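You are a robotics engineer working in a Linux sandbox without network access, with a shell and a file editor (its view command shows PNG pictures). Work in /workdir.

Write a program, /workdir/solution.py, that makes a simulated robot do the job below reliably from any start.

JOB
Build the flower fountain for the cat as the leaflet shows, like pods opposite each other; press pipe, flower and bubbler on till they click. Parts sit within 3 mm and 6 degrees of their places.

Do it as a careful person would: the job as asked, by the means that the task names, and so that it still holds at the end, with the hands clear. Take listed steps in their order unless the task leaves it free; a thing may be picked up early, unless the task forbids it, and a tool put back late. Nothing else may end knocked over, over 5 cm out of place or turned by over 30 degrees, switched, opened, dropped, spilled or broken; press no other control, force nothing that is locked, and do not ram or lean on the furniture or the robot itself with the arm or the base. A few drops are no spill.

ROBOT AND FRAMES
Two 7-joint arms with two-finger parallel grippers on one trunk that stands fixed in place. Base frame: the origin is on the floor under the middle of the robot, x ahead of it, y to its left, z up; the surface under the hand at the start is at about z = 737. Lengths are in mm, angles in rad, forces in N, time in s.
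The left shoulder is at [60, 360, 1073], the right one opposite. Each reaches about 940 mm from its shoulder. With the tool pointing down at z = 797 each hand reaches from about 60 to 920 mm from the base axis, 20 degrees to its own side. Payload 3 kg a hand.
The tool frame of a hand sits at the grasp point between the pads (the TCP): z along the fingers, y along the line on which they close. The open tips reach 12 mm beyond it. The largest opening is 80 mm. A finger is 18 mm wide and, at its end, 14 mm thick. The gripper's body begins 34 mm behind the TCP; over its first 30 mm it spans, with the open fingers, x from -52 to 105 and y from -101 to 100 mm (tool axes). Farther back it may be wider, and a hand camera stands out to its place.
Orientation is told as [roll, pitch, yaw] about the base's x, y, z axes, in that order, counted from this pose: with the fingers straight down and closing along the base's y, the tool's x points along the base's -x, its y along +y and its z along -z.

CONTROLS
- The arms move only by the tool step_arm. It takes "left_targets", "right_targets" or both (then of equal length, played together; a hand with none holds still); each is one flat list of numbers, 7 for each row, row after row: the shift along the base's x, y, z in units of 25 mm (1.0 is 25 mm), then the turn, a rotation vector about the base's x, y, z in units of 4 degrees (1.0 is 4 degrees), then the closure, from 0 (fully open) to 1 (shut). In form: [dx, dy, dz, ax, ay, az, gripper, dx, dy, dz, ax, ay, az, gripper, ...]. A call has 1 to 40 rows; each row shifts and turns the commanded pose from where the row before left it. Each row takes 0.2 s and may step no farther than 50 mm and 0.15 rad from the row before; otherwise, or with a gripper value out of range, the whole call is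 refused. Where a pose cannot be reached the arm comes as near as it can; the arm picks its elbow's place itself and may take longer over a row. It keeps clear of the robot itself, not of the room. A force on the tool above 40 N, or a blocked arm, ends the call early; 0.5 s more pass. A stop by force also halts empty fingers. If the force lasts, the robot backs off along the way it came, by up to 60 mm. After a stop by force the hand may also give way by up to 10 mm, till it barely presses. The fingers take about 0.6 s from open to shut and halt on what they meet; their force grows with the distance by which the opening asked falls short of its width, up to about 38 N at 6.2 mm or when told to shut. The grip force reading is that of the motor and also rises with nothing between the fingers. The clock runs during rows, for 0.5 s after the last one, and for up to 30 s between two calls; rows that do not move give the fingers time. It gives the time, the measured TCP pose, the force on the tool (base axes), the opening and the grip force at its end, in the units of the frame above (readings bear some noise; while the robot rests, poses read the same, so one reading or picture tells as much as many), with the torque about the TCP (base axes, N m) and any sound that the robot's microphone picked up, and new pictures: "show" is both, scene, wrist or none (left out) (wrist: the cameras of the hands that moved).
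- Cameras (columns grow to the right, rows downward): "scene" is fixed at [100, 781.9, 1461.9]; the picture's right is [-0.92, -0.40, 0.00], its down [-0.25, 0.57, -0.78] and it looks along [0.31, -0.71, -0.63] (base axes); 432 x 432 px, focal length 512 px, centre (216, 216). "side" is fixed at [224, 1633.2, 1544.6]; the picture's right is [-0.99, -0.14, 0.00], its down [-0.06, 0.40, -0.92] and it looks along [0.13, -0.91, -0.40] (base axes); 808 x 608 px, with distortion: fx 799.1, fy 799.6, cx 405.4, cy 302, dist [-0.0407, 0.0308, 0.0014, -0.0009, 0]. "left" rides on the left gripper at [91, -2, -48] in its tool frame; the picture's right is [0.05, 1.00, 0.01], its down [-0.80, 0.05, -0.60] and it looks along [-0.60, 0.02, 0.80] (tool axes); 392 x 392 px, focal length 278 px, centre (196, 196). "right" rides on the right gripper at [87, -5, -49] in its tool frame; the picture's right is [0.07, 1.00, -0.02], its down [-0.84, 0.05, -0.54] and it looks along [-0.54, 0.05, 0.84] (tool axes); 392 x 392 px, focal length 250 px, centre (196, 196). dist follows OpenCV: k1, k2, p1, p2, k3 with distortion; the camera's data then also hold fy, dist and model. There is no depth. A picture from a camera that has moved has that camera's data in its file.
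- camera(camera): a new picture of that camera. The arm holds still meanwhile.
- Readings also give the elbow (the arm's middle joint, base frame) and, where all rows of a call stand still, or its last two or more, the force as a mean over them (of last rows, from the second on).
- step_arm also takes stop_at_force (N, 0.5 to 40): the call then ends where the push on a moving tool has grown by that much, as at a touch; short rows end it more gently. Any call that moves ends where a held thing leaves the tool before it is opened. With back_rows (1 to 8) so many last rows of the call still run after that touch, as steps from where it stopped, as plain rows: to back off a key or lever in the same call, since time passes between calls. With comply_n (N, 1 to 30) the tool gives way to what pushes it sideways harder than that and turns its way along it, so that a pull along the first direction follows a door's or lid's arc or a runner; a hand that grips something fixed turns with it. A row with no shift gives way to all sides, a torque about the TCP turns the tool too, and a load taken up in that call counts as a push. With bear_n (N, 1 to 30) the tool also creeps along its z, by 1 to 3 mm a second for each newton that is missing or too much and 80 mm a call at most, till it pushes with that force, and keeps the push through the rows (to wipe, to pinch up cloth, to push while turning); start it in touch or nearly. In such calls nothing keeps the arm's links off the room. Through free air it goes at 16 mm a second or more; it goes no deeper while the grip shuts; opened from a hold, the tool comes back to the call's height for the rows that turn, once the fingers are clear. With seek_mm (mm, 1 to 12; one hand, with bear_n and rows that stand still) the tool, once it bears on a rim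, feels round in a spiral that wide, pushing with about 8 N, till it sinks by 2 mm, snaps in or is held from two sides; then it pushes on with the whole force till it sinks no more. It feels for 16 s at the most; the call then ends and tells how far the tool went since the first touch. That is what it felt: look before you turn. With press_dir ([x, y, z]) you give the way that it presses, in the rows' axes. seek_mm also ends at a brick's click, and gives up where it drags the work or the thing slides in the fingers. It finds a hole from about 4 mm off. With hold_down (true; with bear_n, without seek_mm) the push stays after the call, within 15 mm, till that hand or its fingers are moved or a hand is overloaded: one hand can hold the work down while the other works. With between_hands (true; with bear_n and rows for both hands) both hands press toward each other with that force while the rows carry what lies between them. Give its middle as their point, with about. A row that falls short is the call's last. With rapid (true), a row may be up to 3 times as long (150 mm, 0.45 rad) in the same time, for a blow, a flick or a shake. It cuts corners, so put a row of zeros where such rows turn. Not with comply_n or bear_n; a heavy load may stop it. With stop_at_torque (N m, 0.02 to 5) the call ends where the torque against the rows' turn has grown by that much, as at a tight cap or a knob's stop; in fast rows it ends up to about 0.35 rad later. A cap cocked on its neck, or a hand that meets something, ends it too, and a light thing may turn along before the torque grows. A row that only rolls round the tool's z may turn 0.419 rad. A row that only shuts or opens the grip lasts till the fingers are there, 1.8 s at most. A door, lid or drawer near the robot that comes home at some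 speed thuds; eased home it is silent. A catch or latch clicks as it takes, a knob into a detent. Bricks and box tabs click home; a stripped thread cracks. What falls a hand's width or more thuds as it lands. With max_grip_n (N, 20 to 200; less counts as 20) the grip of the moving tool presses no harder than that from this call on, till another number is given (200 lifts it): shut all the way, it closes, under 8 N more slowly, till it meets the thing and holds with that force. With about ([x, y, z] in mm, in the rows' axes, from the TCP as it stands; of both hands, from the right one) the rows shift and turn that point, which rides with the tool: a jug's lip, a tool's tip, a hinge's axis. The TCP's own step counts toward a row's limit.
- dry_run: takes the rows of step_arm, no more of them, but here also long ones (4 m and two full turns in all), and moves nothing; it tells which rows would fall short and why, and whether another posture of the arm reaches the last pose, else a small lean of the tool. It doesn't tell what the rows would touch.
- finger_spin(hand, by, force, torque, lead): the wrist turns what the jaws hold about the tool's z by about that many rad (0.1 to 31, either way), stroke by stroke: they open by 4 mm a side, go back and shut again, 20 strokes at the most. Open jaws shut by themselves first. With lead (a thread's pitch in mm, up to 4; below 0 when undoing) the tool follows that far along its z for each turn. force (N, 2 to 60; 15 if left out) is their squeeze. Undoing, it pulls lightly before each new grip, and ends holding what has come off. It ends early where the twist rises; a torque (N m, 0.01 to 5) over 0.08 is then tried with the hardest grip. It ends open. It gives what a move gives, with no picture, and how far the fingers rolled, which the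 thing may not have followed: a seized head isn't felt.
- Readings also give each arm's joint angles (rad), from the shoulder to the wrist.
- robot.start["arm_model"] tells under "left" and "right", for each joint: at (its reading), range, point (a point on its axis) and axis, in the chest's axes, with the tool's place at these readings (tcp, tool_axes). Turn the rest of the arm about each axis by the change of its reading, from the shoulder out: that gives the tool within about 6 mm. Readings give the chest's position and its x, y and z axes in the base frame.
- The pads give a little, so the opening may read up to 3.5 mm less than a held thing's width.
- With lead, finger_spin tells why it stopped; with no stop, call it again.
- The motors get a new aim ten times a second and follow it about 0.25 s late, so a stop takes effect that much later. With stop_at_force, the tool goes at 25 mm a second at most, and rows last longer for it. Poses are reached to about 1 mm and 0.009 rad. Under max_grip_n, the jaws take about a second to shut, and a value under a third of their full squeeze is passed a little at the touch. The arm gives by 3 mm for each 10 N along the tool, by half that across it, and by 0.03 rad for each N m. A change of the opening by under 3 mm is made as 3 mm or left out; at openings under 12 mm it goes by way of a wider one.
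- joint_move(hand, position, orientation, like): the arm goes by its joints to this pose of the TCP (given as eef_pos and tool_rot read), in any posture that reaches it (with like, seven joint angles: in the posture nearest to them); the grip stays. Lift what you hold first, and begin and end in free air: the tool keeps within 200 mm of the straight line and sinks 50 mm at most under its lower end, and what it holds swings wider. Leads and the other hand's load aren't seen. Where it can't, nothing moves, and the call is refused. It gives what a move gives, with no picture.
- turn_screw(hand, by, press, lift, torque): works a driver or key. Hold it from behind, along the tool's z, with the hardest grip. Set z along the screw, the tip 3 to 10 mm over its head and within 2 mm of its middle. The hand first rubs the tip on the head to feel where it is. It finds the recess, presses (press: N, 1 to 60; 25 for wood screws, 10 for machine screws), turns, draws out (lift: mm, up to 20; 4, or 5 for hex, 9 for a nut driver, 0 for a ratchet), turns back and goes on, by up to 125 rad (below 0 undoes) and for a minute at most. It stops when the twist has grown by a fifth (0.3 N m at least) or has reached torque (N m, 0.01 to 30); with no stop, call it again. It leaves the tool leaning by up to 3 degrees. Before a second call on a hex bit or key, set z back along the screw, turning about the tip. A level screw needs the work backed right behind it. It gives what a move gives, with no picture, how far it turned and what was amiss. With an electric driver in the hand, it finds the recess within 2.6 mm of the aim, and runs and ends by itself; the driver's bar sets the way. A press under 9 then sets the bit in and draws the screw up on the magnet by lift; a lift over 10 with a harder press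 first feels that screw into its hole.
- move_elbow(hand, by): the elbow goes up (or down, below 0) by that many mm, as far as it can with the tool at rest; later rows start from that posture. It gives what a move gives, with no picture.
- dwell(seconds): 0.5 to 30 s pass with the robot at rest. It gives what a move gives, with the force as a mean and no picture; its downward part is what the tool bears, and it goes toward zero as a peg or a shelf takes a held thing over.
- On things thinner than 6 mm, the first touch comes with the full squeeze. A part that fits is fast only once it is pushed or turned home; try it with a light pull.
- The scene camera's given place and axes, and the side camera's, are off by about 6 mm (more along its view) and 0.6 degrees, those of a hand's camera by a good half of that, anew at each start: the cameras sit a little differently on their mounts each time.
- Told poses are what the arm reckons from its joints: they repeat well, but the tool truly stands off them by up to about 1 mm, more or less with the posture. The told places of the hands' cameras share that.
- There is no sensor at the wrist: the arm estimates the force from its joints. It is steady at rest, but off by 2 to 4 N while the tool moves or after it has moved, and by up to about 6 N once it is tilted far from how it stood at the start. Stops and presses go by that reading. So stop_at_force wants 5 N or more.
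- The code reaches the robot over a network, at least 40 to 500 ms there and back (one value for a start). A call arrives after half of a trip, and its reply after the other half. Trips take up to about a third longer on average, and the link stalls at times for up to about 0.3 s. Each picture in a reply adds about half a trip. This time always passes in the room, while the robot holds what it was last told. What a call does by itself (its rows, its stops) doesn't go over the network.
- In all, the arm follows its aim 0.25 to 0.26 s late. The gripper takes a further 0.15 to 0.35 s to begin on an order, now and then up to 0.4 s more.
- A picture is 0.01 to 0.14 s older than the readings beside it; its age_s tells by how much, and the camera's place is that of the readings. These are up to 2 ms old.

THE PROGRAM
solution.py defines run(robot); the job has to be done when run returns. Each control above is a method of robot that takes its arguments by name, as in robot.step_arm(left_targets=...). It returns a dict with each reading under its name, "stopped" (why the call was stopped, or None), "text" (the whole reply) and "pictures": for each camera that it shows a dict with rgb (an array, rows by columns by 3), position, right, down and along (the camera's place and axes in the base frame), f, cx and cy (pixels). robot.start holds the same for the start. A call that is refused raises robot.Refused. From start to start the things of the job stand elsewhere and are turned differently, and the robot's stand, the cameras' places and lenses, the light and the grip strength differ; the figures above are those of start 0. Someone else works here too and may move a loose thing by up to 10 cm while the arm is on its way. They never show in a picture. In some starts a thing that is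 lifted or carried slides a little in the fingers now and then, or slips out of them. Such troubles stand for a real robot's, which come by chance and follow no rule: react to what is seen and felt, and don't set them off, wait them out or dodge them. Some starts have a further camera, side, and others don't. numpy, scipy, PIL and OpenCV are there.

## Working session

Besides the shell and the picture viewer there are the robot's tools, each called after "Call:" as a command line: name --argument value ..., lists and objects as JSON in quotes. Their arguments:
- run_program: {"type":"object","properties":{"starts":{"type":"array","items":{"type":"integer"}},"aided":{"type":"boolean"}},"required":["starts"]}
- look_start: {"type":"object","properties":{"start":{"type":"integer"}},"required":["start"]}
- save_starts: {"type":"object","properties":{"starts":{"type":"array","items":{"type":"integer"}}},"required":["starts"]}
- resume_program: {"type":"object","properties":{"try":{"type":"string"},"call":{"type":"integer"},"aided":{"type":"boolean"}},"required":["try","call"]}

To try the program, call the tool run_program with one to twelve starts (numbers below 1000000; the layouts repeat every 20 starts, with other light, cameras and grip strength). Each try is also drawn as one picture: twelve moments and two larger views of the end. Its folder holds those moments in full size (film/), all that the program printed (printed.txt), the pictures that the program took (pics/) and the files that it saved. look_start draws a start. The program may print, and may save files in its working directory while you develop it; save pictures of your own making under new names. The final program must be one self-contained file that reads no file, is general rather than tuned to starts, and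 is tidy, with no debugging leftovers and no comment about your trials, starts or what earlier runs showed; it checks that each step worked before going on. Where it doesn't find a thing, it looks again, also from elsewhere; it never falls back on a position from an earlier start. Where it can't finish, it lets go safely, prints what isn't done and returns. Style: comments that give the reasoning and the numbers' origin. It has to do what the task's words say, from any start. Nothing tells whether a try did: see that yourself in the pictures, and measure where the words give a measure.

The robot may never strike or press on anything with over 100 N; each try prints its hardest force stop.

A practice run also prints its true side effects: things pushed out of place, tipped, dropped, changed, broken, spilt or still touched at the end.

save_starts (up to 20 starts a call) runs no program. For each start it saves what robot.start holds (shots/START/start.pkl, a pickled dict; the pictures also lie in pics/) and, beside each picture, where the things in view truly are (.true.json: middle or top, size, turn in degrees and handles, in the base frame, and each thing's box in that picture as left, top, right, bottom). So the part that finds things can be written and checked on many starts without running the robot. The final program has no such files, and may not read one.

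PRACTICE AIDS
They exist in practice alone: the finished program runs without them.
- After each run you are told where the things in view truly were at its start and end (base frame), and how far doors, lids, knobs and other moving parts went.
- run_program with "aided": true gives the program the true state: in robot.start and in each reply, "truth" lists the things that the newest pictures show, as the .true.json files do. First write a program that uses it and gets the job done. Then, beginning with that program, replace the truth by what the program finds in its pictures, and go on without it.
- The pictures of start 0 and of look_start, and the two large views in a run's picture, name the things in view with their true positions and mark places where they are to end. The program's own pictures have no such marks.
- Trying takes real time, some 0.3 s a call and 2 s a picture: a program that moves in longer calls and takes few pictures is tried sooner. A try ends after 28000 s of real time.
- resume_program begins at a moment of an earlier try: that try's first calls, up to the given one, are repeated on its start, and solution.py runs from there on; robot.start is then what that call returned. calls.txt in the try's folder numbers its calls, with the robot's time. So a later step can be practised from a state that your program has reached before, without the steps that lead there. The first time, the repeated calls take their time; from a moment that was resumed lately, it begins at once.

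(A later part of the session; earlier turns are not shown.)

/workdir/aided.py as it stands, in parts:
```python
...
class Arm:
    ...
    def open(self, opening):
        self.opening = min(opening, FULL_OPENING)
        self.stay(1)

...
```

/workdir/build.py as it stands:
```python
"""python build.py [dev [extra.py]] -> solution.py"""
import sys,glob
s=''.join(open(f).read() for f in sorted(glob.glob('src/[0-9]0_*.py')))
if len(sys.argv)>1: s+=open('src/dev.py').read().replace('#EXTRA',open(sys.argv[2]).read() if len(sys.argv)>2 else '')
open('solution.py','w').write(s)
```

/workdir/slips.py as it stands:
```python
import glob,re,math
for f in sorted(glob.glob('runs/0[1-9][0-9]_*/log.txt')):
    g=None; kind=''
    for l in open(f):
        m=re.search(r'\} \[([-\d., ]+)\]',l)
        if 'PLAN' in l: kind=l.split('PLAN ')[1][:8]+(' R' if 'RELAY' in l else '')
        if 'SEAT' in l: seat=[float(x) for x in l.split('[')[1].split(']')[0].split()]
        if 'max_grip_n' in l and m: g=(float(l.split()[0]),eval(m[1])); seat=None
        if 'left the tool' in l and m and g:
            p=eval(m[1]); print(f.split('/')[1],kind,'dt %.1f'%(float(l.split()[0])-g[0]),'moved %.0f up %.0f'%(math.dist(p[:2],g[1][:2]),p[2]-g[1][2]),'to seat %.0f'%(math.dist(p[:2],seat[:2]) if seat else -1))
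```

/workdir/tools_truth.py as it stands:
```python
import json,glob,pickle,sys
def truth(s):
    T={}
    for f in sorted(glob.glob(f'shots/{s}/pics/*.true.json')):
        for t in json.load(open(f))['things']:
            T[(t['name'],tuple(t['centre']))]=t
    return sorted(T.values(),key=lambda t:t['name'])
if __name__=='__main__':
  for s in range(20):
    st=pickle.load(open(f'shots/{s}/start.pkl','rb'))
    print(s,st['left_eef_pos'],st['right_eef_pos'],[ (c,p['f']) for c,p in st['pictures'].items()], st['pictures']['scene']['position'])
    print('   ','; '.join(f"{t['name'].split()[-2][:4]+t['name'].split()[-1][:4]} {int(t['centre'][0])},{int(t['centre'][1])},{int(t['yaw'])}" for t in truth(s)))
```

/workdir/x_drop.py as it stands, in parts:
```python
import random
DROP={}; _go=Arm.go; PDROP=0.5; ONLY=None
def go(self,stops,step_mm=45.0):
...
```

```bash
cd /workdir && cat t_plan.py && python build.py && time python t_plan.py $(seq 0 19) 2>&1 | tail -40
```

```text
import time,pickle,sys,glob
exec(''.join(open(f).read() for f in sorted(glob.glob('src/[0-9]0_*.py'))))
from tools_truth import truth
np.set_printoptions(precision=1,suppress=True,linewidth=200)
NAMES={'fountain pump':PUMP,'pump foam block':FOAM,'riser pipe':PIPE,'filter carrier':CARRIER,'charcoal pod':CHARCOAL,'resin pod':RESIN,'drinking dish':DISH,'leaf collar':COLLAR,'flower spout':FLOWER,'spout bubbler':BUBBLER,'fountain basin':BASIN,'fountain leaflet':LEAFLET}
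def from_truth(t):
    k=NAMES[t['name']]; yaw=t['yaw']*DEG; p=np.array([*t['centre'][:2],t['foot_top_z'][0]])
    if k is LEAFLET: yaw+=TURN/4; p=p-93*heading(yaw)
    if k is COLLAR: p=p-2.4*heading(yaw)
    return Thing(k,frame(p,yaw))
class R: pass
Arm.reaches=lambda s,x:True
def put(arm,st):
    arm.link.readings[arm.name+'_eef_pos']=st[:3]; arm.link.readings[arm.name+'_tool_rot']=[0,st[4],st[3]]
def shuffle(T,seed):
    rng=np.random.default_rng(seed); small=[t for t in T if t.kind not in(*BOWLS,PIPE,LEAFLET)]; P=[t.foot.copy() for t in small]
    for _ in range(300):
        for t,i in zip(small,rng.permutation(len(P))): t.pose=frame(P[i],rng.uniform(0,7))
        if all(math.dist(a.foot[:2],c.foot[:2])>a.kind.radius+c.kind.radius+8+10*(c.kind is PIPE) for a in small for c in T if c is not a and c.kind is not LEAFLET): break
    big=[t for t in T if t.kind in(CARRIER,DISH)]; P=[t.foot.copy() for t in big]
    for t,i in zip(big,rng.permutation(2)): t.pose=frame(P[i],rng.uniform(0,7))
    for t in T:
        if t.kind is BASIN: t.pose=frame(t.foot,rng.uniform(0,7))
    M=frame((*rng.uniform(-20,20,2),0),rng.uniform(-3,3)*DEG)
    for t in T: t.pose=M@t.pose
for seed in map(int,sys.argv[1:]):
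    st=seed%40
    r=R(); r.start=pickle.load(open(f'shots/{st}/start.pkl','rb'))
    s=Builder(r); b=s.bench; T=[from_truth(t) for t in truth(st) if t['name'] in NAMES]
    if seed>=1000:
        rng=np.random.default_rng(seed); M=frame((*rng.uniform(-25,25,2),0)); hull=cv2.convexHull(np.float32([t.foot[:2] for t in T]))
        for i in rng.permutation(len(T))[:3]:
            t=T[i]; rel=Relief([x for x in T if x is not t],t.foot[2])
            for _ in range(30*(t.kind not in(LEAFLET,PIPE))):
                c=t.shifted(rng.uniform(55,100)*heading(rng.uniform(0,7))).turned(rng.uniform(-.5,.5))
                if rel.lift_needed(moved(c.pose,part_skin(c.kind)*[1,1,0]),15)<1: t.pose=c.pose; break
        for t in T: t.pose=M@t.pose
    elif seed>=40: shuffle(T,seed)
    b.fountain=[t for t in T if t.kind is BASIN]; b.scenery=[t for t in T if t.kind is LEAFLET]; b.loose=[t for t in T if t.kind not in(BASIN,LEAFLET)]; b.table=b.fountain[0].foot[2]
    b.extent=cv2.convexHull(np.float32([t.foot[:2] for t in T]))
    out=[];t0=time.time()
    for n in range(20):
        if not b.steps_left: break
        k=b.steps_left[0]
        try: p=s.choose([t for t in b.loose if t.kind is k])
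        except Setback as e: out.append('NONE '+k.name+str([t.foot[:2].round().tolist() for t in b.loose if t.kind is k])); break
        a=p.arm; pick=stance_for(p.hold,p.part.pose); put(a,raised(pick,25)); a.held=Thing(k,squared(k,p.hold)[0]); b.loose.remove(p.part); a.link.readings[a.name+'_width']=k.grip_width
        out.append(f"{k.name[:2]}:{a.name[0]}{p.cost:.0f}/{pick[4]/DEG:.0f}")
        if p.turn is None:
            W=ways_to_set_down(b,a); H=[i for i,w in enumerate(W[:300:10]) if plans(b,s.arms,w[1])]
            w=W[10*H[0]] if H else W[0]; out.append(f'RELAY{len(W)},{len(H)}{w[0][:2]}'); b.loose.append(w[1])
        else:
            seat=b.seat(p.turn); top=max(t.corners[:,2].max() for t in b.fountain)
            ro=route(b,a,raised(stance_for(a.held.pose,seat.pose),top+16-seat.foot[2])); out[-1]+='NOROUTE' if ro is None else '' if len(ro)<6 else '*'
            b.fountain.append(seat)
        a.held=None
    print(seed,' '.join(out),'%.0fs'%(time.time()-t0),flush=True)
0 pu:l0/-0 fo:r1/-0 fo:l1/-0 pi:r0/-0 fi:r5/43 ch:l0/-0 re:r0/-0 ch:r1/-0 re:r0/-0 dr:l1/-0 le:l1/-0 fl:r1/-0 bu:l0/-0 4s
1 pu:r0/-0 fo:l1/-0 fo:r1/-0 pi:r0/-0 fi:r5/43 ch:r1/-0 re:r0/-0 ch:l1/-0 re:r1/-0 dr:l1/-0 le:l1/-0 fl:r0/-0 bu:l0/-0 4s
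2 pu:r0/-0 fo:l1/-0 fo:l7/-0 RELAY4151,30[420. -30.] fo:r1/-0 pi:r0/-0 fi:l5/43 ch:r0/-0 re:r0/-0 ch:l2/-15 re:l0/-0 dr:r1/-0 le:r1/-0 fl:l0/-0 bu:r2/-15 13s
3 pu:r0/-0 fo:r1/-0 fo:r1/-0 pi:r0/-0 fi:l5/43 ch:r0/-0 re:r0/-0 ch:r0/-0 re:l0/-0 dr:r0/-0 le:r1/-0 fl:r0/-0 bu:r0/-0 4s
4 pu:l0/-0 fo:l1/-0 fo:r1/-0 pi:r0/-0 fi:r6/43 ch:r0/-0 re:r2/-15 ch:r0/-0 re:r0/-0 dr:r0/-0 le:r1/-0 fl:r0/-0 bu:l0/-0 4s
5 pu:r0/-0 fo:r1/-0 fo:r2/-0 pi:r0/-0 fi:l3/43 RELAY61,2[660. 268.] fi:r10/43 ch:r0/-0 re:r2/-0 ch:r2/-0 re:l2/-15 dr:r0/-0 le:l2/-15 fl:r0/-0 bu:r0/-0 4s
6 pu:l2/15 fo:l1/-0 fo:l1/-0 pi:r0/-0 fi:l5/43 ch:l0/-0 re:l0/-0 ch:l1/-0 re:r0/-0 dr:l0/-0 le:l2/15 fl:l0/-0 bu:l0/-0 4s
7 pu:l1/-0 fo:l1/-0 fo:l3/-0 pi:r0/-0 fi:l5/43 ch:r0/-0 re:r0/-0 ch:l0/-0 re:l1/-0 dr:l0/-0 le:l1/-0 fl:l1/-15 bu:l1/15 4s
8 pu:l2/-0 fo:l1/-0 fo:l1/-0 pi:r1/-15 fi:r9/43* ch:r0/-0 re:l0/-0 ch:l0/-0 re:r3/30 RELAY5804,30[511.3  30.8] re:l2/-15 dr:l1/-0 le:l1/-0 fl:l0/-0 bu:l0/-0 21s
9 pu:r0/-0 fo:r6/15 fo:l1/-0 pi:r0/-0 fi:l9/43 ch:r0/-0 re:r2/-15 ch:r0/-0 re:r0/-0 dr:r0/-0 le:r1/-0 fl:r0/-0 bu:r0/-0 4s
10 pu:l2/-0 fo:l1/-0 fo:l1/-0 pi:r0/-0 fi:r5/43 ch:l0/-0 re:l0/-0 ch:r1/-0 re:l0/-0 dr:l0/-0 le:l1/-0 fl:r1/-15 bu:l0/-0 4s
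11 pu:l0/-0 fo:r1/-0 fo:l1/-0 pi:r0/-0 fi:l5/43 ch:r0/-0 re:r0/-0 ch:r0/-0 re:l0/-0 dr:r0/-0 le:l1/-0 fl:l1/15 bu:l1/-0 4s
12 pu:l0/-0 fo:l3/-0 fo:l6/-0 pi:r0/-0 fi:l8/43 ch:r0/-0 re:l0/-0 ch:l2/-15 re:l1/-0 dr:l0/-0 le:l1/-0 fl:r1/-0 bu:l0/-0 4s
13 pu:l0/-0 fo:l1/-0 fo:l2/-0 pi:r0/-0 fi:l8/43* ch:l0/-0 re:l0/-0 ch:l1/-0 re:r2/-15 dr:l1/-0 le:r1/-0 fl:l0/-0 bu:r0/-0 4s
14 pu:r1/-0 fo:r1/-0 fo:r1/-0 pi:r0/-0 fi:l6/43* ch:l0/-0 re:r0/-0 ch:r0/-0 re:l2/-15 dr:r0/-0 le:l1/-0 fl:r0/-0 bu:r0/-0 4s
15 pu:l0/-0 fo:l1/-0 fo:r3/20 RELAY4007,30[510.  -59.1] fo:l1/-0 pi:r1/-15 fi:l9/43 ch:l1/-0 re:l0/-0 ch:l1/-0 re:l0/-0 dr:l1/15 le:l1/-0 fl:l0/-0 bu:r1/15 11s
16 pu:l0/-0 fo:l1/-0 fo:r2/-0 pi:r0/-0 fi:r5/43 ch:r2/-15 re:r0/-0 ch:l2/-15 re:r0/-0 dr:l0/-0 le:r1/-0 fl:r0/-0 bu:l0/-0 4s
17 pu:l0/-0 fo:l1/-0 fo:l1/-0 pi:r0/-0 fi:r5/43 ch:r0/-0 re:r0/-0 ch:l2/-0 re:l2/-15 dr:l0/-0 le:l1/-0 fl:r0/-0 bu:l0/-0 4s
18 pu:r0/-0 fo:l3/-0 fo:r6/-0 pi:r0/-0 fi:r5/43 ch:r0/-0 re:r0/-0 ch:r0/-0 re:r1/-0 dr:l1/15 le:r1/-0 fl:r0/-0 bu:r0/-0 4s
19 pu:r0/-0 fo:l1/-0 fo:l1/-0 pi:r0/-0 fi:l7/43 ch:l0/-0 re:l0/-0 ch:r0/-0 re:r0/-0 dr:l0/-0 le:l1/-0 fl:l1/-0 bu:r0/-0 4s
real	1m52.776s
user	1m51.634s
sys	0m1.097s
```

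```bash
cd /workdir && rm -rf src_022 && cp -r src src_022 && python build.py dev && python -c "import ast;ast.parse(open('solution.py').read())" && df -h /workdir | tail -1 && ls runs | tail -5
```

```text
/dev/vda        252G  5.9G   76G   8% /
021_start145
021_start146
021_start147
021_start148
021_start149
```

Call:
run_program --starts '[150,151,152,153,154,155,156,157,158,159]' --aided true

```text
start 150: the program ran to its end; ended at 955 s after 527 calls; force stops 0; side effects: none; picture: runs/022_start150/film.png
truly, at the start (base frame, mm): fountain pump middle [534.0, 2.0, 758.0], turned 127.0 degrees; pump foam block middle [442.0, 521.0, 751.0], turned -112.0 degrees; pump foam block middle [464.0, 236.0, 751.0], turned 19.0 degrees; filter carrier middle [716.0, -101.0, 754.0], turned 177.0 degrees; charcoal pod middle [610.0, -311.0, 748.0], turned -75.0 degrees; resin pod middle [535.0, 240.0, 748.0], turned 57.0 degrees; charcoal pod middle [490.0, 387.0, 748.0], turned 109.0 degrees; resin pod middle [595.0, 503.0, 748.0], turned 78.0 degrees; drinking dish middle [668.0, 342.0, 752.0], turned -89.0 degrees; leaf collar middle [549.0, -121.0, 745.0], turned 179.0 degrees; riser pipe middle [669.0, -248.0, 793.0], turned -85.0 degrees; flower spout middle [496.0, 159.0, 748.0], turned -19.0 degrees; spout bubbler middle [444.0, -122.0, 748.0], turned -6.0 degrees; fountain basin middle [627.0, 112.0, 763.0], turned -76.0 degrees
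truly, at the end (base frame, mm): fountain pump middle [627.0, 111.0, 764.0], turned 104.0 degrees; pump foam block middle [618.0, 148.0, 757.0], turned 104.0 degrees; pump foam block middle [635.0, 76.0, 757.0], turned -76.0 degrees; filter carrier middle [626.0, 110.0, 799.0], turned -165.0 degrees; charcoal pod middle [603.0, 69.0, 803.0], turned -30.0 degrees; resin pod middle [667.0, 86.0, 803.0], turned 41.0 degrees; charcoal pod middle [650.0, 151.0, 803.0], turned 93.0 degrees; resin pod middle [584.0, 134.0, 803.0], turned 31.0 degrees; drinking dish middle [626.0, 110.0, 824.0], turned -105.0 degrees; leaf collar middle [625.0, 110.0, 847.0], turned -148.0 degrees; riser pipe middle [626.0, 111.0, 821.0], turned -58.0 degrees; flower spout middle [626.0, 111.0, 870.0], turned -30.0 degrees; spout bubbler middle [626.0, 111.0, 884.0], turned 23.0 degrees
954 The fountain is built.

start 151: the program ran to its end; ended at 756 s after 515 calls; force stops 0; side effects: none; picture: runs/022_start151/film.png
truly, at the start (base frame, mm): fountain pump middle [438.0, -5.0, 752.0], turned -58.0 degrees; pump foam block middle [371.0, 140.0, 745.0], turned 171.0 degrees; pump foam block middle [450.0, 70.0, 745.0], turned 57.0 degrees; filter carrier middle [549.0, 294.0, 748.0], turned 12.0 degrees; charcoal pod middle [481.0, -258.0, 742.0], turned 129.0 degrees; resin pod middle [478.0, -183.0, 742.0], turned -20.0 degrees; charcoal pod middle [441.0, -409.0, 742.0], turned 10.0 degrees; resin pod middle [370.0, -16.0, 742.0], turned -88.0 degrees; drinking dish middle [643.0, -205.0, 746.0], turned -68.0 degrees; leaf collar middle [427.0, -119.0, 739.0], turned 18.0 degrees; riser pipe middle [598.0, -374.0, 787.0], turned -87.0 degrees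; flower spout middle [361.0, 297.0, 742.0], turned -163.0 degrees; spout bubbler middle [384.0, 406.0, 742.0], turned 180.0 degrees; fountain basin middle [632.0, 23.0, 757.0], turned -103.0 degrees; fountain leaflet middle [915.0, 0.0, 864.0], turned -85.0 degrees
truly, at the end (base frame, mm): fountain pump middle [631.0, 23.0, 758.0], turned -102.0 degrees; pump foam block middle [623.0, -13.0, 751.0], turned 77.0 degrees; pump foam block middle [641.0, 59.0, 751.0], turned 77.0 degrees; filter carrier middle [633.0, 23.0, 793.0], turned 78.0 degrees; charcoal pod middle [607.0, 64.0, 797.0], turned 161.0 degrees; resin pod middle [592.0, -3.0, 797.0], turned -2.0 degrees; charcoal pod middle [658.0, -18.0, 797.0], turned 43.0 degrees; resin pod middle [673.0, 49.0, 797.0], turned -100.0 degrees; drinking dish middle [633.0, 22.0, 818.0], turned -43.0 degrees; leaf collar middle [634.0, 24.0, 841.0], turned 42.0 degrees; riser pipe middle [632.0, 23.0, 815.0], turned -54.0 degrees; flower spout middle [632.0, 23.0, 864.0], turned 168.0 degrees; spout bubbler middle [632.0, 23.0, 878.0], turned 137.0 degrees
756 The fountain is built.

start 152: the program ran to its end; ended at 755 s after 500 calls; force stops 0; side effects: none; picture: runs/022_start152/film.png
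truly, at the start (base frame, mm): fountain pump middle [449.0, 454.0, 754.0], turned 174.0 degrees; pump foam block middle [359.0, 95.0, 747.0], turned -123.0 degrees; pump foam block middle [651.0, 278.0, 747.0], turned 137.0 degrees; filter carrier middle [662.0, -112.0, 750.0], turned 171.0 degrees; charcoal pod middle [357.0, 414.0, 744.0], turned -32.0 degrees; resin pod middle [374.0, 194.0, 744.0], turned -68.0 degrees; charcoal pod middle [508.0, -195.0, 744.0], turned -111.0 degrees; resin pod middle [410.0, 59.0, 744.0], turned -58.0 degrees; drinking dish middle [593.0, 411.0, 748.0], turned -80.0 degrees; leaf collar middle [493.0, -111.0, 741.0], turned -77.0 degrees; riser pipe middle [582.0, -242.0, 789.0], turned -86.0 degrees; flower spout middle [391.0, -234.0, 744.0], turned 108.0 degrees; spout bubbler middle [468.0, 651.0, 744.0], turned -171.0 degrees; fountain basin middle [557.0, 172.0, 759.0], turned -79.0 degrees; fountain leaflet middle [875.0, 113.0, 865.0], turned -87.0 degrees
truly, at the end (base frame, mm): fountain pump middle [557.0, 173.0, 760.0], turned 101.0 degrees; pump foam block middle [549.0, 208.0, 753.0], turned -79.0 degrees; pump foam block middle [565.0, 137.0, 753.0], turned 101.0 degrees; filter carrier middle [557.0, 173.0, 795.0], turned 102.0 degrees; charcoal pod middle [516.0, 199.0, 799.0], turned 55.0 degrees; resin pod middle [530.0, 132.0, 799.0], turned -56.0 degrees; charcoal pod middle [596.0, 146.0, 799.0], turned -85.0 degrees; resin pod middle [583.0, 213.0, 799.0], turned -31.0 degrees; drinking dish middle [557.0, 172.0, 820.0], turned -109.0 degrees; leaf collar middle [559.0, 171.0, 843.0], turned -43.0 degrees; riser pipe middle [557.0, 173.0, 817.0], turned -45.0 degrees; flower spout middle [557.0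, 173.0, 866.0], turned 147.0 degrees; spout bubbler middle [557.0, 173.0, 880.0], turned 126.0 degrees
755 The fountain is built.

start 153: the program ran to its end; ended at 793 s after 532 calls; force stops 0; side effects: none; picture: runs/022_start153/film.png
truly, at the start (base frame, mm): fountain pump middle [407.0, 148.0, 761.0], turned 5.0 degrees; pump foam block middle [422.0, 293.0, 754.0], turned -97.0 degrees; pump foam block middle [347.0, 492.0, 754.0], turned -71.0 degrees; filter carrier middle [688.0, -71.0, 757.0], turned 95.0 degrees; charcoal pod middle [383.0, 433.0, 751.0], turned -96.0 degrees; resin pod middle [439.0, 15.0, 751.0], turned 1.0 degrees; charcoal pod middle [550.0, -81.0, 751.0], turned 139.0 degrees; resin pod middle [540.0, -301.0, 751.0], turned -46.0 degrees; drinking dish middle [602.0, 366.0, 755.0], turned -66.0 degrees; leaf collar middle [709.0, -294.0, 749.0], turned 156.0 degrees; riser pipe middle [680.0, -222.0, 796.0], turned -77.0 degrees; flower spout middle [463.0, -60.0, 751.0], turned -132.0 degrees; spout bubbler middle [447.0, 106.0, 751.0], turned 34.0 degrees; fountain basin middle [604.0, 114.0, 766.0], turned -63.0 degrees; fountain leaflet middle [886.0, 323.0, 873.0], turned -72.0 degrees
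truly, at the end (base frame, mm): fountain pump middle [603.0, 115.0, 767.0], turned -64.0 degrees; pump foam block middle [620.0, 82.0, 760.0], turned -63.0 degrees; pump foam block middle [586.0, 147.0, 760.0], turned -64.0 degrees; filter carrier middle [603.0, 114.0, 802.0], turned 117.0 degrees; charcoal pod middle [588.0, 69.0, 806.0], turned -144.0 degrees; resin pod middle [649.0, 99.0, 806.0], turned -3.0 degrees; charcoal pod middle [618.0, 160.0, 806.0], turned 166.0 degrees; resin pod middle [557.0, 130.0, 806.0], turned -4.0 degrees; drinking dish middle [604.0, 114.0, 827.0], turned -93.0 degrees; leaf collar middle [602.0, 114.0, 851.0], turned -171.0 degrees; riser pipe middle [603.0, 115.0, 824.0], turned -52.0 degrees; flower spout middle [603.0, 115.0, 873.0], turned -124.0 degrees; spout bubbler middle [603.0, 115.0, 887.0], turned 46.0 degrees
793 The fountain is built.

start 154: the program ran to its end; ended at 892 s after 506 calls; force stops 1, the hardest at 40 N; side effects: none; picture: runs/022_start154/film.png
truly, at the start (base frame, mm): fountain pump middle [603.0, -204.0, 756.0], turned -18.0 degrees; pump foam block middle [484.0, -99.0, 749.0], turned -74.0 degrees; pump foam block middle [543.0, 56.0, 749.0], turned 83.0 degrees; filter carrier middle [708.0, 126.0, 752.0], turned -62.0 degrees; charcoal pod middle [534.0, -47.0, 746.0], turned -175.0 degrees; resin pod middle [470.0, -318.0, 746.0], turned 175.0 degrees; charcoal pod middle [778.0, 329.0, 746.0], turned 85.0 degrees; resin pod middle [529.0, 317.0, 746.0], turned -67.0 degrees; drinking dish middle [725.0, -343.0, 750.0], turned -11.0 degrees; leaf collar middle [612.0, 353.0, 744.0], turned -101.0 degrees; riser pipe middle [616.0, -463.0, 791.0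], turned -114.0 degrees; flower spout middle [527.0, -402.0, 746.0], turned -114.0 degrees; spout bubbler middle [442.0, -159.0, 746.0], turned -173.0 degrees; fountain basin middle [683.0, -84.0, 762.0], turned -108.0 degrees; fountain leaflet middle [985.0, -143.0, 868.0], turned -97.0 degrees
truly, at the end (base frame, mm): fountain pump middle [683.0, -84.0, 762.0], turned 73.0 degrees; pump foam block middle [672.0, -118.0, 756.0], turned -108.0 degrees; pump foam block middle [694.0, -49.0, 756.0], turned 73.0 degrees; filter carrier middle [683.0, -83.0, 797.0], turned 163.0 degrees; charcoal pod middle [705.0, -126.0, 801.0], turned 167.0 degrees; resin pod middle [725.0, -61.0, 801.0], turned -173.0 degrees; charcoal pod middle [661.0, -41.0, 801.0], turned 52.0 degrees; resin pod middle [641.0, -106.0, 801.0], turned -99.0 degrees; drinking dish middle [684.0, -83.0, 822.0], turned 13.0 degrees; leaf collar middle [682.0, -84.0, 846.0], turned -144.0 degrees; riser pipe middle [683.0, -84.0, 820.0], turned -88.0 degrees; flower spout middle [683.0, -84.0, 869.0], turned -62.0 degrees; spout bubbler middle [683.0, -84.0, 883.0], turned -175.0 degrees
892 The fountain is built.

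start 155: the program ran to its end; ended at 1022 s after 534 calls; force stops 0; side effects: none; picture: runs/022_start155/film.png
truly, at the start (base frame, mm): fountain pump middle [503.0, -166.0, 760.0], turned -164.0 degrees; pump foam block middle [519.0, 406.0, 753.0], turned 84.0 degrees; pump foam block middle [769.0, -258.0, 753.0], turned 40.0 degrees; filter carrier middle [709.0, 354.0, 756.0], turned -175.0 degrees; charcoal pod middle [528.0, 290.0, 750.0], turned -63.0 degrees; resin pod middle [469.0, 31.0, 750.0], turned 5.0 degrees; charcoal pod middle [524.0, 117.0, 750.0], turned 85.0 degrees; resin pod middle [545.0, 207.0, 750.0], turned 43.0 degrees; drinking dish middle [678.0, -133.0, 754.0], turned -14.0 degrees; leaf collar middle [477.0, -245.0, 748.0], turned -167.0 degrees; riser pipe middle [685.0, -289.0, 795.0], turned -87.0 degrees; flower spout middle [465.0, 296.0, 750.0], turned -8.0 degrees; spout bubbler middle [508.0, -337.0, 750.0], turned -68.0 degrees; fountain basin middle [735.0, 88.0, 765.0], turned -76.0 degrees
truly, at the end (base frame, mm): fountain pump middle [735.0, 88.0, 766.0], turned -76.0 degrees; pump foam block middle [744.0, 52.0, 759.0], turned 104.0 degrees; pump foam block middle [725.0, 124.0, 759.0], turned 103.0 degrees; filter carrier middle [735.0, 88.0, 801.0], turned -166.0 degrees; charcoal pod middle [710.0, 47.0, 805.0], turned -133.0 degrees; resin pod middle [777.0, 63.0, 805.0], turned 19.0 degrees; charcoal pod middle [760.0, 129.0, 805.0], turned 99.0 degrees; resin pod middle [695.0, 112.0, 805.0], turned 26.0 degrees; drinking dish middle [736.0, 88.0, 826.0], turned 0.0 degrees; leaf collar middle [733.0, 87.0, 850.0], turned -147.0 degrees; riser pipe middle [735.0, 88.0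, 823.0], turned -57.0 degrees; flower spout middle [735.0, 88.0, 873.0], turned -31.0 degrees; spout bubbler middle [735.0, 88.0, 886.0], turned -114.0 degrees
1022 The fountain is built.

start 156: the program ran to its end; ended at 866 s after 572 calls; force stops 0; side effects: none; picture: runs/022_start156/film.png
truly, at the start (base frame, mm): fountain pump middle [743.0, 327.0, 766.0], turned -92.0 degrees; pump foam block middle [762.0, -14.0, 759.0], turned 123.0 degrees; pump foam block middle [574.0, 239.0, 759.0], turned 1.0 degrees; filter carrier middle [675.0, -294.0, 762.0], turned 173.0 degrees; charcoal pod middle [494.0, -70.0, 756.0], turned 52.0 degrees; resin pod middle [430.0, -114.0, 756.0], turned -69.0 degrees; charcoal pod middle [432.0, -469.0, 756.0], turned -149.0 degrees; resin pod middle [582.0, 79.0, 756.0], turned -136.0 degrees; drinking dish middle [757.0, 161.0, 760.0], turned -25.0 degrees; leaf collar middle [440.0, -277.0, 753.0], turned -111.0 degrees; riser pipe middle [580.0, -428.0, 801.0], turned -98.0 degrees; flower spout middle [678.0, -523.0, 756.0], turned -18.0 degrees; spout bubbler middle [638.0, 345.0, 756.0], turned 162.0 degrees; fountain basin middle [634.0, -101.0, 771.0], turned -52.0 degrees
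truly, at the end (base frame, mm): fountain pump middle [633.0, -100.0, 772.0], turned -52.0 degrees; pump foam block middle [610.0, -71.0, 765.0], turned 128.0 degrees; pump foam block middle [655.0, -130.0, 765.0], turned -52.0 degrees; filter carrier middle [633.0, -101.0, 807.0], turned -139.0 degrees; charcoal pod middle [629.0, -148.0, 811.0], turned 166.0 degrees; resin pod middle [680.0, -104.0, 811.0], turned -85.0 degrees; charcoal pod middle [636.0, -53.0, 811.0], turned -94.0 degrees; resin pod middle [584.0, -98.0, 811.0], turned -103.0 degrees; drinking dish middle [633.0, -100.0, 832.0], turned -49.0 degrees; leaf collar middle [633.0, -102.0, 855.0], turned -85.0 degrees; riser pipe middle [633.0, -100.0, 829.0], turned -61.0 degrees; flower spout middle [633.0, -100.0, 878.0], turned 42.0 degrees; spout bubbler middle [633.0, -100.0, 892.0], turned 130.0 degrees
618 the drinking dish slipped out of the fingers.
866 The fountain is built.

start 157: the program ran to its end; ended at 812 s after 500 calls; force stops 0; side effects: none; picture: runs/022_start157/film.png
truly, at the start (base frame, mm): fountain pump middle [439.0, 29.0, 754.0], turned -58.0 degrees; pump foam block middle [434.0, -39.0, 747.0], turned -48.0 degrees; pump foam block middle [427.0, 354.0, 747.0], turned 56.0 degrees; filter carrier middle [664.0, -185.0, 750.0], turned 9.0 degrees; charcoal pod middle [484.0, -209.0, 744.0], turned -78.0 degrees; resin pod middle [322.0, 418.0, 744.0], turned -4.0 degrees; charcoal pod middle [352.0, 257.0, 744.0], turned -103.0 degrees; resin pod middle [505.0, -398.0, 744.0], turned -106.0 degrees; drinking dish middle [713.0, 342.0, 748.0], turned -107.0 degrees; leaf collar middle [506.0, 311.0, 741.0], turned 25.0 degrees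; riser pipe middle [643.0, -353.0, 789.0], turned -94.0 degrees; flower spout middle [422.0, -347.0, 744.0], turned 24.0 degrees; spout bubbler middle [451.0, 159.0, 744.0], turned -166.0 degrees; fountain basin middle [629.0, 24.0, 759.0], turned -40.0 degrees; fountain leaflet middle [901.0, -6.0, 866.0], turned -82.0 degrees
truly, at the end (base frame, mm): fountain pump middle [629.0, 24.0, 760.0], turned -40.0 degrees; pump foam block middle [658.0, 1.0, 753.0], turned -40.0 degrees; pump foam block middle [601.0, 48.0, 753.0], turned -40.0 degrees; filter carrier middle [630.0, 24.0, 795.0], turned 50.0 degrees; charcoal pod middle [626.0, 71.0, 799.0], turned -57.0 degrees; resin pod middle [678.0, 27.0, 799.0], turned -14.0 degrees; charcoal pod middle [634.0, -25.0, 799.0], turned -128.0 degrees; resin pod middle [582.0, 19.0, 799.0], turned -56.0 degrees; drinking dish middle [630.0, 25.0, 820.0], turned -145.0 degrees; leaf collar middle [632.0, 24.0, 843.0], turned -4.0 degrees; riser pipe middle [629.0, 24.0, 817.0], turned -60.0 degrees; flower spout middle [629.0, 24.0, 866.0], turned 50.0 degrees; spout bubbler middle [629.0, 24.0, 880.0], turned 168.0 degrees
812 The fountain is built.

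start 158: the program ran to its end; ended at 855 s after 561 calls; force stops 0; side effects: none; picture: runs/022_start158/film.png
truly, at the start (base frame, mm): fountain pump middle [526.0, -270.0, 766.0], turned -109.0 degrees; pump foam block middle [598.0, 242.0, 759.0], turned 154.0 degrees; pump foam block middle [570.0, 158.0, 759.0], turned -76.0 degrees; filter carrier middle [641.0, -353.0, 762.0], turned -68.0 degrees; charcoal pod middle [807.0, -427.0, 756.0], turned -93.0 degrees; resin pod middle [512.0, -29.0, 756.0], turned 14.0 degrees; charcoal pod middle [434.0, -413.0, 756.0], turned 135.0 degrees; resin pod middle [520.0, -465.0, 756.0], turned -91.0 degrees; drinking dish middle [791.0, 224.0, 760.0], turned 98.0 degrees; leaf collar middle [471.0, -117.0, 754.0], turned 40.0 degrees; riser pipe middle [586.0, -467.0, 801.0], turned -102.0 degrees; flower spout middle [605.0, 34.0, 756.0], turned -12.0 degrees; spout bubbler middle [517.0, 160.0, 756.0], turned -4.0 degrees; fountain basin middle [667.0, -142.0, 771.0], turned -132.0 degrees
truly, at the end (base frame, mm): fountain pump middle [667.0, -142.0, 772.0], turned -132.0 degrees; pump foam block middle [691.0, -115.0, 765.0], turned 48.0 degrees; pump foam block middle [642.0, -170.0, 765.0], turned -133.0 degrees; filter carrier middle [667.0, -142.0, 807.0], turned -132.0 degrees; charcoal pod middle [715.0, -139.0, 811.0], turned -75.0 degrees; resin pod middle [664.0, -93.0, 811.0], turned 2.0 degrees; charcoal pod middle [618.0, -144.0, 811.0], turned 168.0 degrees; resin pod middle [669.0, -190.0, 811.0], turned -73.0 degrees; drinking dish middle [667.0, -142.0, 832.0], turned 63.0 degrees; leaf collar middle [669.0, -140.0, 856.0], turned 47.0 degrees; riser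 pipe middle [667.0, -142.0, 829.0], turned -69.0 degrees; flower spout middle [667.0, -142.0, 879.0], turned 3.0 degrees; spout bubbler middle [667.0, -142.0, 892.0], turned -31.0 degrees
347 the filter carrier slipped out of the fingers.
855 The fountain is built.

start 159: the program ran to its end; ended at 813 s after 519 calls; force stops 0; side effects: none; picture: runs/022_start159/film.png
truly, at the start (base frame, mm): fountain pump middle [512.0, -78.0, 763.0], turned 11.0 degrees; pump foam block middle [470.0, 278.0, 756.0], turned -110.0 degrees; pump foam block middle [472.0, 511.0, 756.0], turned 163.0 degrees; filter carrier middle [742.0, -169.0, 759.0], turned 53.0 degrees; charcoal pod middle [444.0, -43.0, 753.0], turned -35.0 degrees; resin pod middle [450.0, 17.0, 753.0], turned -2.0 degrees; charcoal pod middle [551.0, -293.0, 753.0], turned 10.0 degrees; resin pod middle [546.0, -214.0, 753.0], turned 4.0 degrees; drinking dish middle [697.0, 326.0, 757.0], turned -110.0 degrees; leaf collar middle [409.0, 467.0, 750.0], turned 50.0 degrees; riser pipe middle [650.0, -299.0, 798.0], turned -84.0 degrees; flower spout middle [410.0, 364.0, 753.0], turned -102.0 degrees; spout bubbler middle [441.0, 117.0, 752.0], turned 161.0 degrees; fountain basin middle [644.0, 31.0, 768.0], turned -29.0 degrees; fountain leaflet middle [940.0, 144.0, 874.0], turned -85.0 degrees
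truly, at the end (base frame, mm): fountain pump middle [644.0, 31.0, 769.0], turned -29.0 degrees; pump foam block middle [612.0, 49.0, 762.0], turned 152.0 degrees; pump foam block middle [676.0, 14.0, 762.0], turned 151.0 degrees; filter carrier middle [644.0, 31.0, 804.0], turned 151.0 degrees; charcoal pod middle [657.0, -16.0, 808.0], turned -18.0 degrees; resin pod middle [691.0, 44.0, 808.0], turned -16.0 degrees; charcoal pod middle [631.0, 76.0, 808.0], turned 41.0 degrees; resin pod middle [599.0, 18.0, 808.0], turned 20.0 degrees; drinking dish middle [645.0, 31.0, 829.0], turned -134.0 degrees; leaf collar middle [647.0, 31.0, 852.0], turned 6.0 degrees; riser pipe middle [644.0, 31.0, 826.0], turned -52.0 degrees; flower spout middle [644.0, 31.0, 875.0], turned -119.0 degrees; spout bubbler middle [644.0, 31.0, 889.0], turned 147.0 degrees
813 The fountain is built.
```

```bash
cd /workdir && grep -n -i -B8 -A6 "stopped\|40 N\|force on" runs/022_start154/log.txt | cut -c1-230 | head -60
```

```text
83- 260.0    right {'stop_at_force': 7} [483.8, -99.7, 757.7] F [0.7, 1.4, -0.2] w 48.2 
84- 261.8    right {'max_grip_n': 20} [483.7, -99.6, 757.9] F [0.8, 1.5, -0.4] w 26.9 
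85- 263.2   SEAT [ 671.3 -119.   741.3] home z 764.2
86- 267.2   shot 39 insert right [ 671.  -118.9  826.4] [72.1  0.1]
87- 267.2     SUP insert 0.81 basin err [-0.4 -0.4 -1.9] dyaw 0.2 tilt 0/0
88- 272.8    right {'stop_at_force': 7} [671.4, -118.4, 779.6] F [0.9, 2.5, 0.3] w 26.4 
89- 277.7    right {'stop_at_force': 7} [671.7, -119.1, 769.5] F [0.4, 1.2, -1.1] w 26.4 ['touch']
90- 279.3    right {'bear_n': 12} [671.1, -119.1, 762.7] F [-2.1, 0.3, 3.2] w 26.6 
91: 280.6    right {} [671.2, -119.0, 761.4] F [1.5, 2.1, 1.5] w 40.6 ['stops so far: 1, the hardest at 40 N', 'stopped in row 1 (right hand): the force on the tool passed its limit at 40 N (the readings are from after the stop); 
92: 282.4    right {} [671.1, -119.7, 823.9] F [-0.4, 1.7, -1.2] w 40.6 ['stops so far: 1, the hardest at 40 N']
93: 285.4    right {} [674.1, -128.2, 854.8] F [0.6, 2.1, 0.0] w 79.7 ['stops so far: 1, the hardest at 40 N']
94- 285.4   shot 40 confirm right [ 674.1 -128.2  854.8] [107.5   0.2]
95: 289.9    right {} [722.9, -97.9, 860.2] F [-0.6, 0.0, -1.8] w 79.7 ['stops so far: 1, the hardest at 40 N']
96- 289.9   shot 41 confirm right [722.9 -97.9 860.2] [21.4 16.7]
97: 294.6    right {} [667.5, -110.5, 856.0] F [1.6, 1.5, 0.4] w 79.7 ['stops so far: 1, the hardest at 40 N']
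98- 294.6   shot 42 confirm right [ 667.5 -110.5  856. ] [-64.3   0.2]
99- 294.6     SUP sighted 0.84 basin err [-0.3 -0.  -1.5] dyaw 0.2 tilt 0/0
100- 294.6     SUP confirm 0.78 foam block err [-0.8 -0.6 -0.8] dyaw 0.3 tilt 0/0
101- 294.6 PLAN pipe right cost 0.0  [ 615.6 -462.6  742.6] [-15.  -0.]
102: 300.5    right {} [735.7, -101.5, 877.1] F [-0.7, 2.3, -0.1] w 79.7 ['stops so far: 1, the hardest at 40 N']
103- 300.5   shot 43 try_step right [ 735.7 -101.5  877.1] [-17.6  17. ]
104- 300.5     SUP sighted 0.87 basin err [-0.5 -0.  -1.6] dyaw 0.1 tilt 0/0
105: 305.4    right {} [670.1, -477.3, 887.9] F [-0.2, 1.8, -0.8] w 79.7 ['stops so far: 1, the hardest at 40 N']
106- 305.4   shot 44 pick_up right [ 670.1 -477.3  887.9] [-15.2  17.5]
107- 305.4     SUP sighted 0.76 pipe err [ 0.1  0.4 -1.3] dyaw 0.0 tilt 0/0
108: 308.4    right {} [615.4, -462.2, 864.9] F [-0.8, 1.7, 1.3] w 30.7 ['stops so far: 1, the hardest at 40 N']
109- 308.4   shot 45 pick_up right [ 615.4 -462.2  864.9] [-15.2  -0.2]
110- 308.4     SUP pick_up 0.75 pipe err [ 0.   0.3 -0.6] dyaw 0.0 tilt 0/0
111: 309.7    right {} [616.4, -462.9, 864.3] F [0.2, 2.0, 0.0] w 30.7 ['stops so far: 1, the hardest at 40 N']
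112: 310.7    right {} [616.4, -462.8, 864.4] F [0.2, 1.9, 0.1] w 30.7 ['stops so far: 1, the hardest at 40 N']
113: 311.7    right {} [615.5, -462.5, 865.4] F [1.1, 2.2, -0.8] w 30.7 ['stops so far: 1, the hardest at 40 N']
114: 312.7    right {} [616.5, -462.8, 865.2] F [0.3, 1.3, -0.2] w 30.7 ['stops so far: 1, the hardest at 40 N']
115: 316.7    right {'stop_at_force': 7} [616.3, -462.9, 818.9] F [0.2, 0.9, 0.4] w 30.7 ['stops so far: 1, the hardest at 40 N']
116: 318.3    right {'max_grip_n': 200} [616.2, -462.9, 818.8] F [0.4, 0.9, 0.4] w 15.8 ['stops so far: 1, the hardest at 40 N']
117: 319.7    right {} [616.5, -462.9, 843.1] F [0.6, 1.7, -1.3] w 15.8 ['stops so far: 1, the hardest at 40 N']
118- 319.7   SEAT [682.5 -84.  771.3] home z 847.7
119: 325.4    right {} [682.6, -83.2, 879.8] F [0.1, 1.8, 0.4] w 15.8 ['stops so far: 1, the hardest at 40 N']
120- 325.4   shot 46 insert right [682.6 -83.2 879.8] [12.3  0.1]
121- 325.4     SUP insert 0.88 basin err [-0.6 -0.1 -1.6] dyaw 0.2 tilt 0/0
122: 326.9    right {} [682.9, -84.6, 880.5] F [0.6, 2.3, -0.9] w 15.8 ['stops so far: 1, the hardest at 40 N']
123: 328.6    right {'stop_at_force': 7} [682.4, -85.0, 866.1] F [0.7, 3.4, 1.1] w 15.8 ['stops so far: 1, the hardest at 40 N']
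124: 329.6    right {} [682.5, -83.0, 866.0] F [-0.3, 3.1, 0.6] w 15.8 ['stops so far: 1, the hardest at 40 N']
125: 330.6    right {} [683.1, -84.5, 866.1] F [-0.8, 1.1, 0.9] w 15.8 ['stops so far: 1, the hardest at 40 N']
126: 331.6    right {} [682.0, -84.0, 866.1] F [-1.8, 1.8, 0.2] w 15.6 ['stops so far: 1, the hardest at 40 N']
127: 332.6    right {} [682.0, -84.0, 866.0] F [-1.8, 1.8, 0.2] w 15.6 ['stops so far: 1, the hardest at 40 N']
128: 335.2    right {'stop_at_force': 7} [683.0, -84.0, 848.0] F [0.2, 1.8, 0.1] w 15.6 ['stops so far: 1, the hardest at 40 N', 'touch']
129: 336.8    right {'bear_n': 20} [684.3, -83.5, 847.4] F [-3.8, 0.3, 18.9] w 15.6 ['stops so far: 1, the hardest at 40 N']
130: 338.4    right {'bear_n': 30} [685.3, -83.1, 846.5] F [-4.9, -1.1, 29.7] w 15.6 ['heard: snap', 'stops so far: 1, the hardest at 40 N']
131: 340.0    right {'bear_n': 2} [683.1, -83.6, 846.4] F [3.2, 3.0, 3.6] w 15.6 ['stops so far: 1, the hardest at 40 N']
132: 341.7    right {} [682.7, -83.5, 845.6] F [0.2, 1.9, -0.1] w 22.8 ['stops so far: 1, the hardest at 40 N']
133: 343.3    right {} [682.2, -84.1, 903.9] F [0.3, 3.1, -1.3] w 22.8 ['stops so far: 1, the hardest at 40 N']
134- 343.3 PLAN filter carrier left cost 5.7  [707.5 125.5 737. ] [-152.1   43. ]
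135: 349.0    right {} [431.8, -613.8, 1005.8] F [0.2, 0.8, -1.0] w 22.8 ['stops so far: 1, the hardest at 40 N']
136: 355.9    left {} [689.1, -63.7, 886.4] F [-0.9, -2.8, -0.6] w 79.9 ['stops so far: 1, the hardest at 40 N']
137- 355.9   shot 47 try_step left [689.1 -63.7 886.4] [72.  43.2]
138- 355.9     SUP sighted 0.83 basin err [ 0.4  0.3 -0.1] dyaw 0.2 tilt 0/0
139: 366.0    left {} [692.2, 116.9, 887.3] F [0.9, -2.7, 2.5] w 79.9 ['stops so far: 1, the hardest at 40 N']
140: 367.1    left {} [693.2, 118.1, 850.8] F [0.7, -3.7, 2.5] w 79.9 ['stops so far: 1, the hardest at 40 N']
141- 367.1   shot 48 pick_up left [693.2 118.1 850.8] [-151.9   43. ]
142- 367.1     SUP sighted 0.94 filter carrier err [ 0.2 -0.   1. ] dyaw -0.2 tilt 0/0
```

```bash
cd /workdir && cat ins.py | head -30; python ins.py 022 | tail -40
```

```text
"""python ins.py RUNPREFIX..: gaps at touch / after presses per kind"""
import sys,glob,re,collections
R=collections.defaultdict(list)
for pre in sys.argv[1:]:
  for f in sorted(glob.glob(f'runs/{pre}*/log.txt')):
    r=f.split('/')[1].split('start')[1]; cur=None
    for l in open(f):
        m=re.search(r'PLAN (.*?) (left|right)',l)
        if m: kind=m[1]; cur=None
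        if 'PRINT' in l and cur is not None: cur.append('!'*('again' in l)); cur=None
        m=re.search(r'home z ([\d.]+)',l)
        if m: home=float(m[1]); cur=[]; R[kind].append((r,cur))
        m=re.search(r'(\{.*?\}) \[.*?, .*?, (.*?)\] F',l)
        if m and cur is not None:
            o=eval(m[1]); g=float(m[2])-home
            if 'stop_at_force' in o and 'touch' in l: cur.append('%.1f'%g)
            elif o.get('bear_n',0)>2: cur.append(('S' if 'seek_mm' in o else 'p%d'%o['bear_n'])+('*' if 'snap' in l else ':%.1f'%g))
for k,v in R.items():
    print(k[:8],' '.join(('/'.join(filter(None,c))+(f'({r})' if any(x[:1] in('S','!') or x[:3]=='p12' for x in c) else '')) for r,c in v))
pump 0.3 0.1 0.4 -0.1 -1.2 -0.9 -0.6 -0.5 -0.2 0.0
foam blo 0.1 6.2/p12:4.8/S:-2.4(150) -0.3 3.3 0.2 0.0 0.2 6.5/p12:5.4/S:-2.0(153) -0.9 5.3/p12:-1.5(154) -0.6 5.9/p12:5.4/S:-1.0(155) -1.1 -0.3 -1.2 -0.5 0.1 5.8/p12:5.5/S:-1.9(158) -0.1 -0.3
pipe 0.7/p20:0.8/p30* 0.7/p20* 0.8/p20:0.4/p30* 0.1/p20:-0.4/p30* 0.3/p20:-0.3/p30* 1.9/p20:1.3/p30* 1.8/p20* 1.3/p20:0.7/p30* 1.0/p20* 0.8/p20*
filter c 0.2 0.5 0.6 0.2 0.7 0.0 0.4 -0.2 !(158) 5.9 0.0
charcoal -0.3 -0.4 -0.6 -0.4 -0.3 0.3 0.1 -0.3 -0.8 0.8 -0.2 -0.3 -0.6 5.0 -0.3 6.2/p12:-0.5(157) 0.5 -0.3 -0.2 0.6
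resin po 0.2 0.5 -1.5 -0.1 0.3 0.4 0.0 -0.2 -0.7 0.3 3.5 5.8/p12:-0.2(155) 3.8/p12:3.8/S:3.4(156) 0.5 0.0 0.2 0.1 0.0 1.0 0.3
drinking 0.2 -0.7 0.3 -0.4 -1.0 -0.7 !(156) -0.1 -1.2 -0.4 0.2
leaf col 17.7/p12:7.2(150) -0.8 0.6 -0.1 0.8 -0.9 0.1 -0.3 -0.3 0.6
flower 1.6/p20* 0.4/p20:0.0/p30* 0.6/p20:0.6/p30* 2.8/p20:2.1/p30* 6.5/p12:0.5/p20:0.3/p30*(154) 1.2/p20:0.8/p30* 4.6/p12:2.9/p20*(156) 1.7/p20* 1.2/p20* 2.0/p20:1.3/p30*
bubbler 1.9/p20* 1.1/p20:0.8/p30* 2.2/p20:1.7/p30* 2.1/p20* 1.3/p20* 1.8/p20* 0.4/p20* 2.3/p20:1.9/p30* 2.1/p20* 2.0/p20*
```

```bash
cd /workdir && python slips.py 2>&1 | tail -30 | cut -c1-200; grep -h "slipped" runs/0*/printed.txt | sed 's/^[0-9]* //' | sort | uniq -c
```

```text
017_start104 resin po dt 4.9 moved 198 up 50 to seat 234
017_start106 bubbler  dt 3.9 moved 111 up 49 to seat 253
018_start118 foam blo R dt 4.7 moved 1 up 50 to seat -1
018_start118 foam blo R dt 4.1 moved 0 up 50 to seat -1
019_start133 filter c dt 1.5 moved 1 up 25 to seat -1
019_start136 pump lef dt 4.3 moved 166 up 50 to seat 281
019_start136 pipe rig dt 4.1 moved 122 up 42 to seat 213
020_start118 drinking dt 3.7 moved 140 up 50 to seat 249
021_start145 flower l R dt 11.3 moved 20 up 50 to seat -1
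022_start156 drinking dt 2.4 moved 33 up 52 to seat 257
022_start158 filter c dt 2.8 moved 18 up 50 to seat 196
      1 Looking again: the bubbler slipped out of the fingers.
      1 Looking again: the resin pod slipped out of the fingers.
      1 the drinking dish slipped out of the fingers.
      2 the filter carrier slipped out of the fingers.
      2 the flower slipped out of the fingers.
      2 the foam block slipped out of the fingers.
      4 the pipe slipped out of the fingers.
      2 the pump slipped out of the fingers.
```

```bash
cd /workdir && sed -i 's/PDROP=0.5; ONLY=None/PDROP=0.7; ONLY=(PIPE,BUBBLER,COLLAR,FLOWER,CARRIER,DISH)/' x_drop.py && python build.py dev x_drop.py
```

```text
(no output)
```

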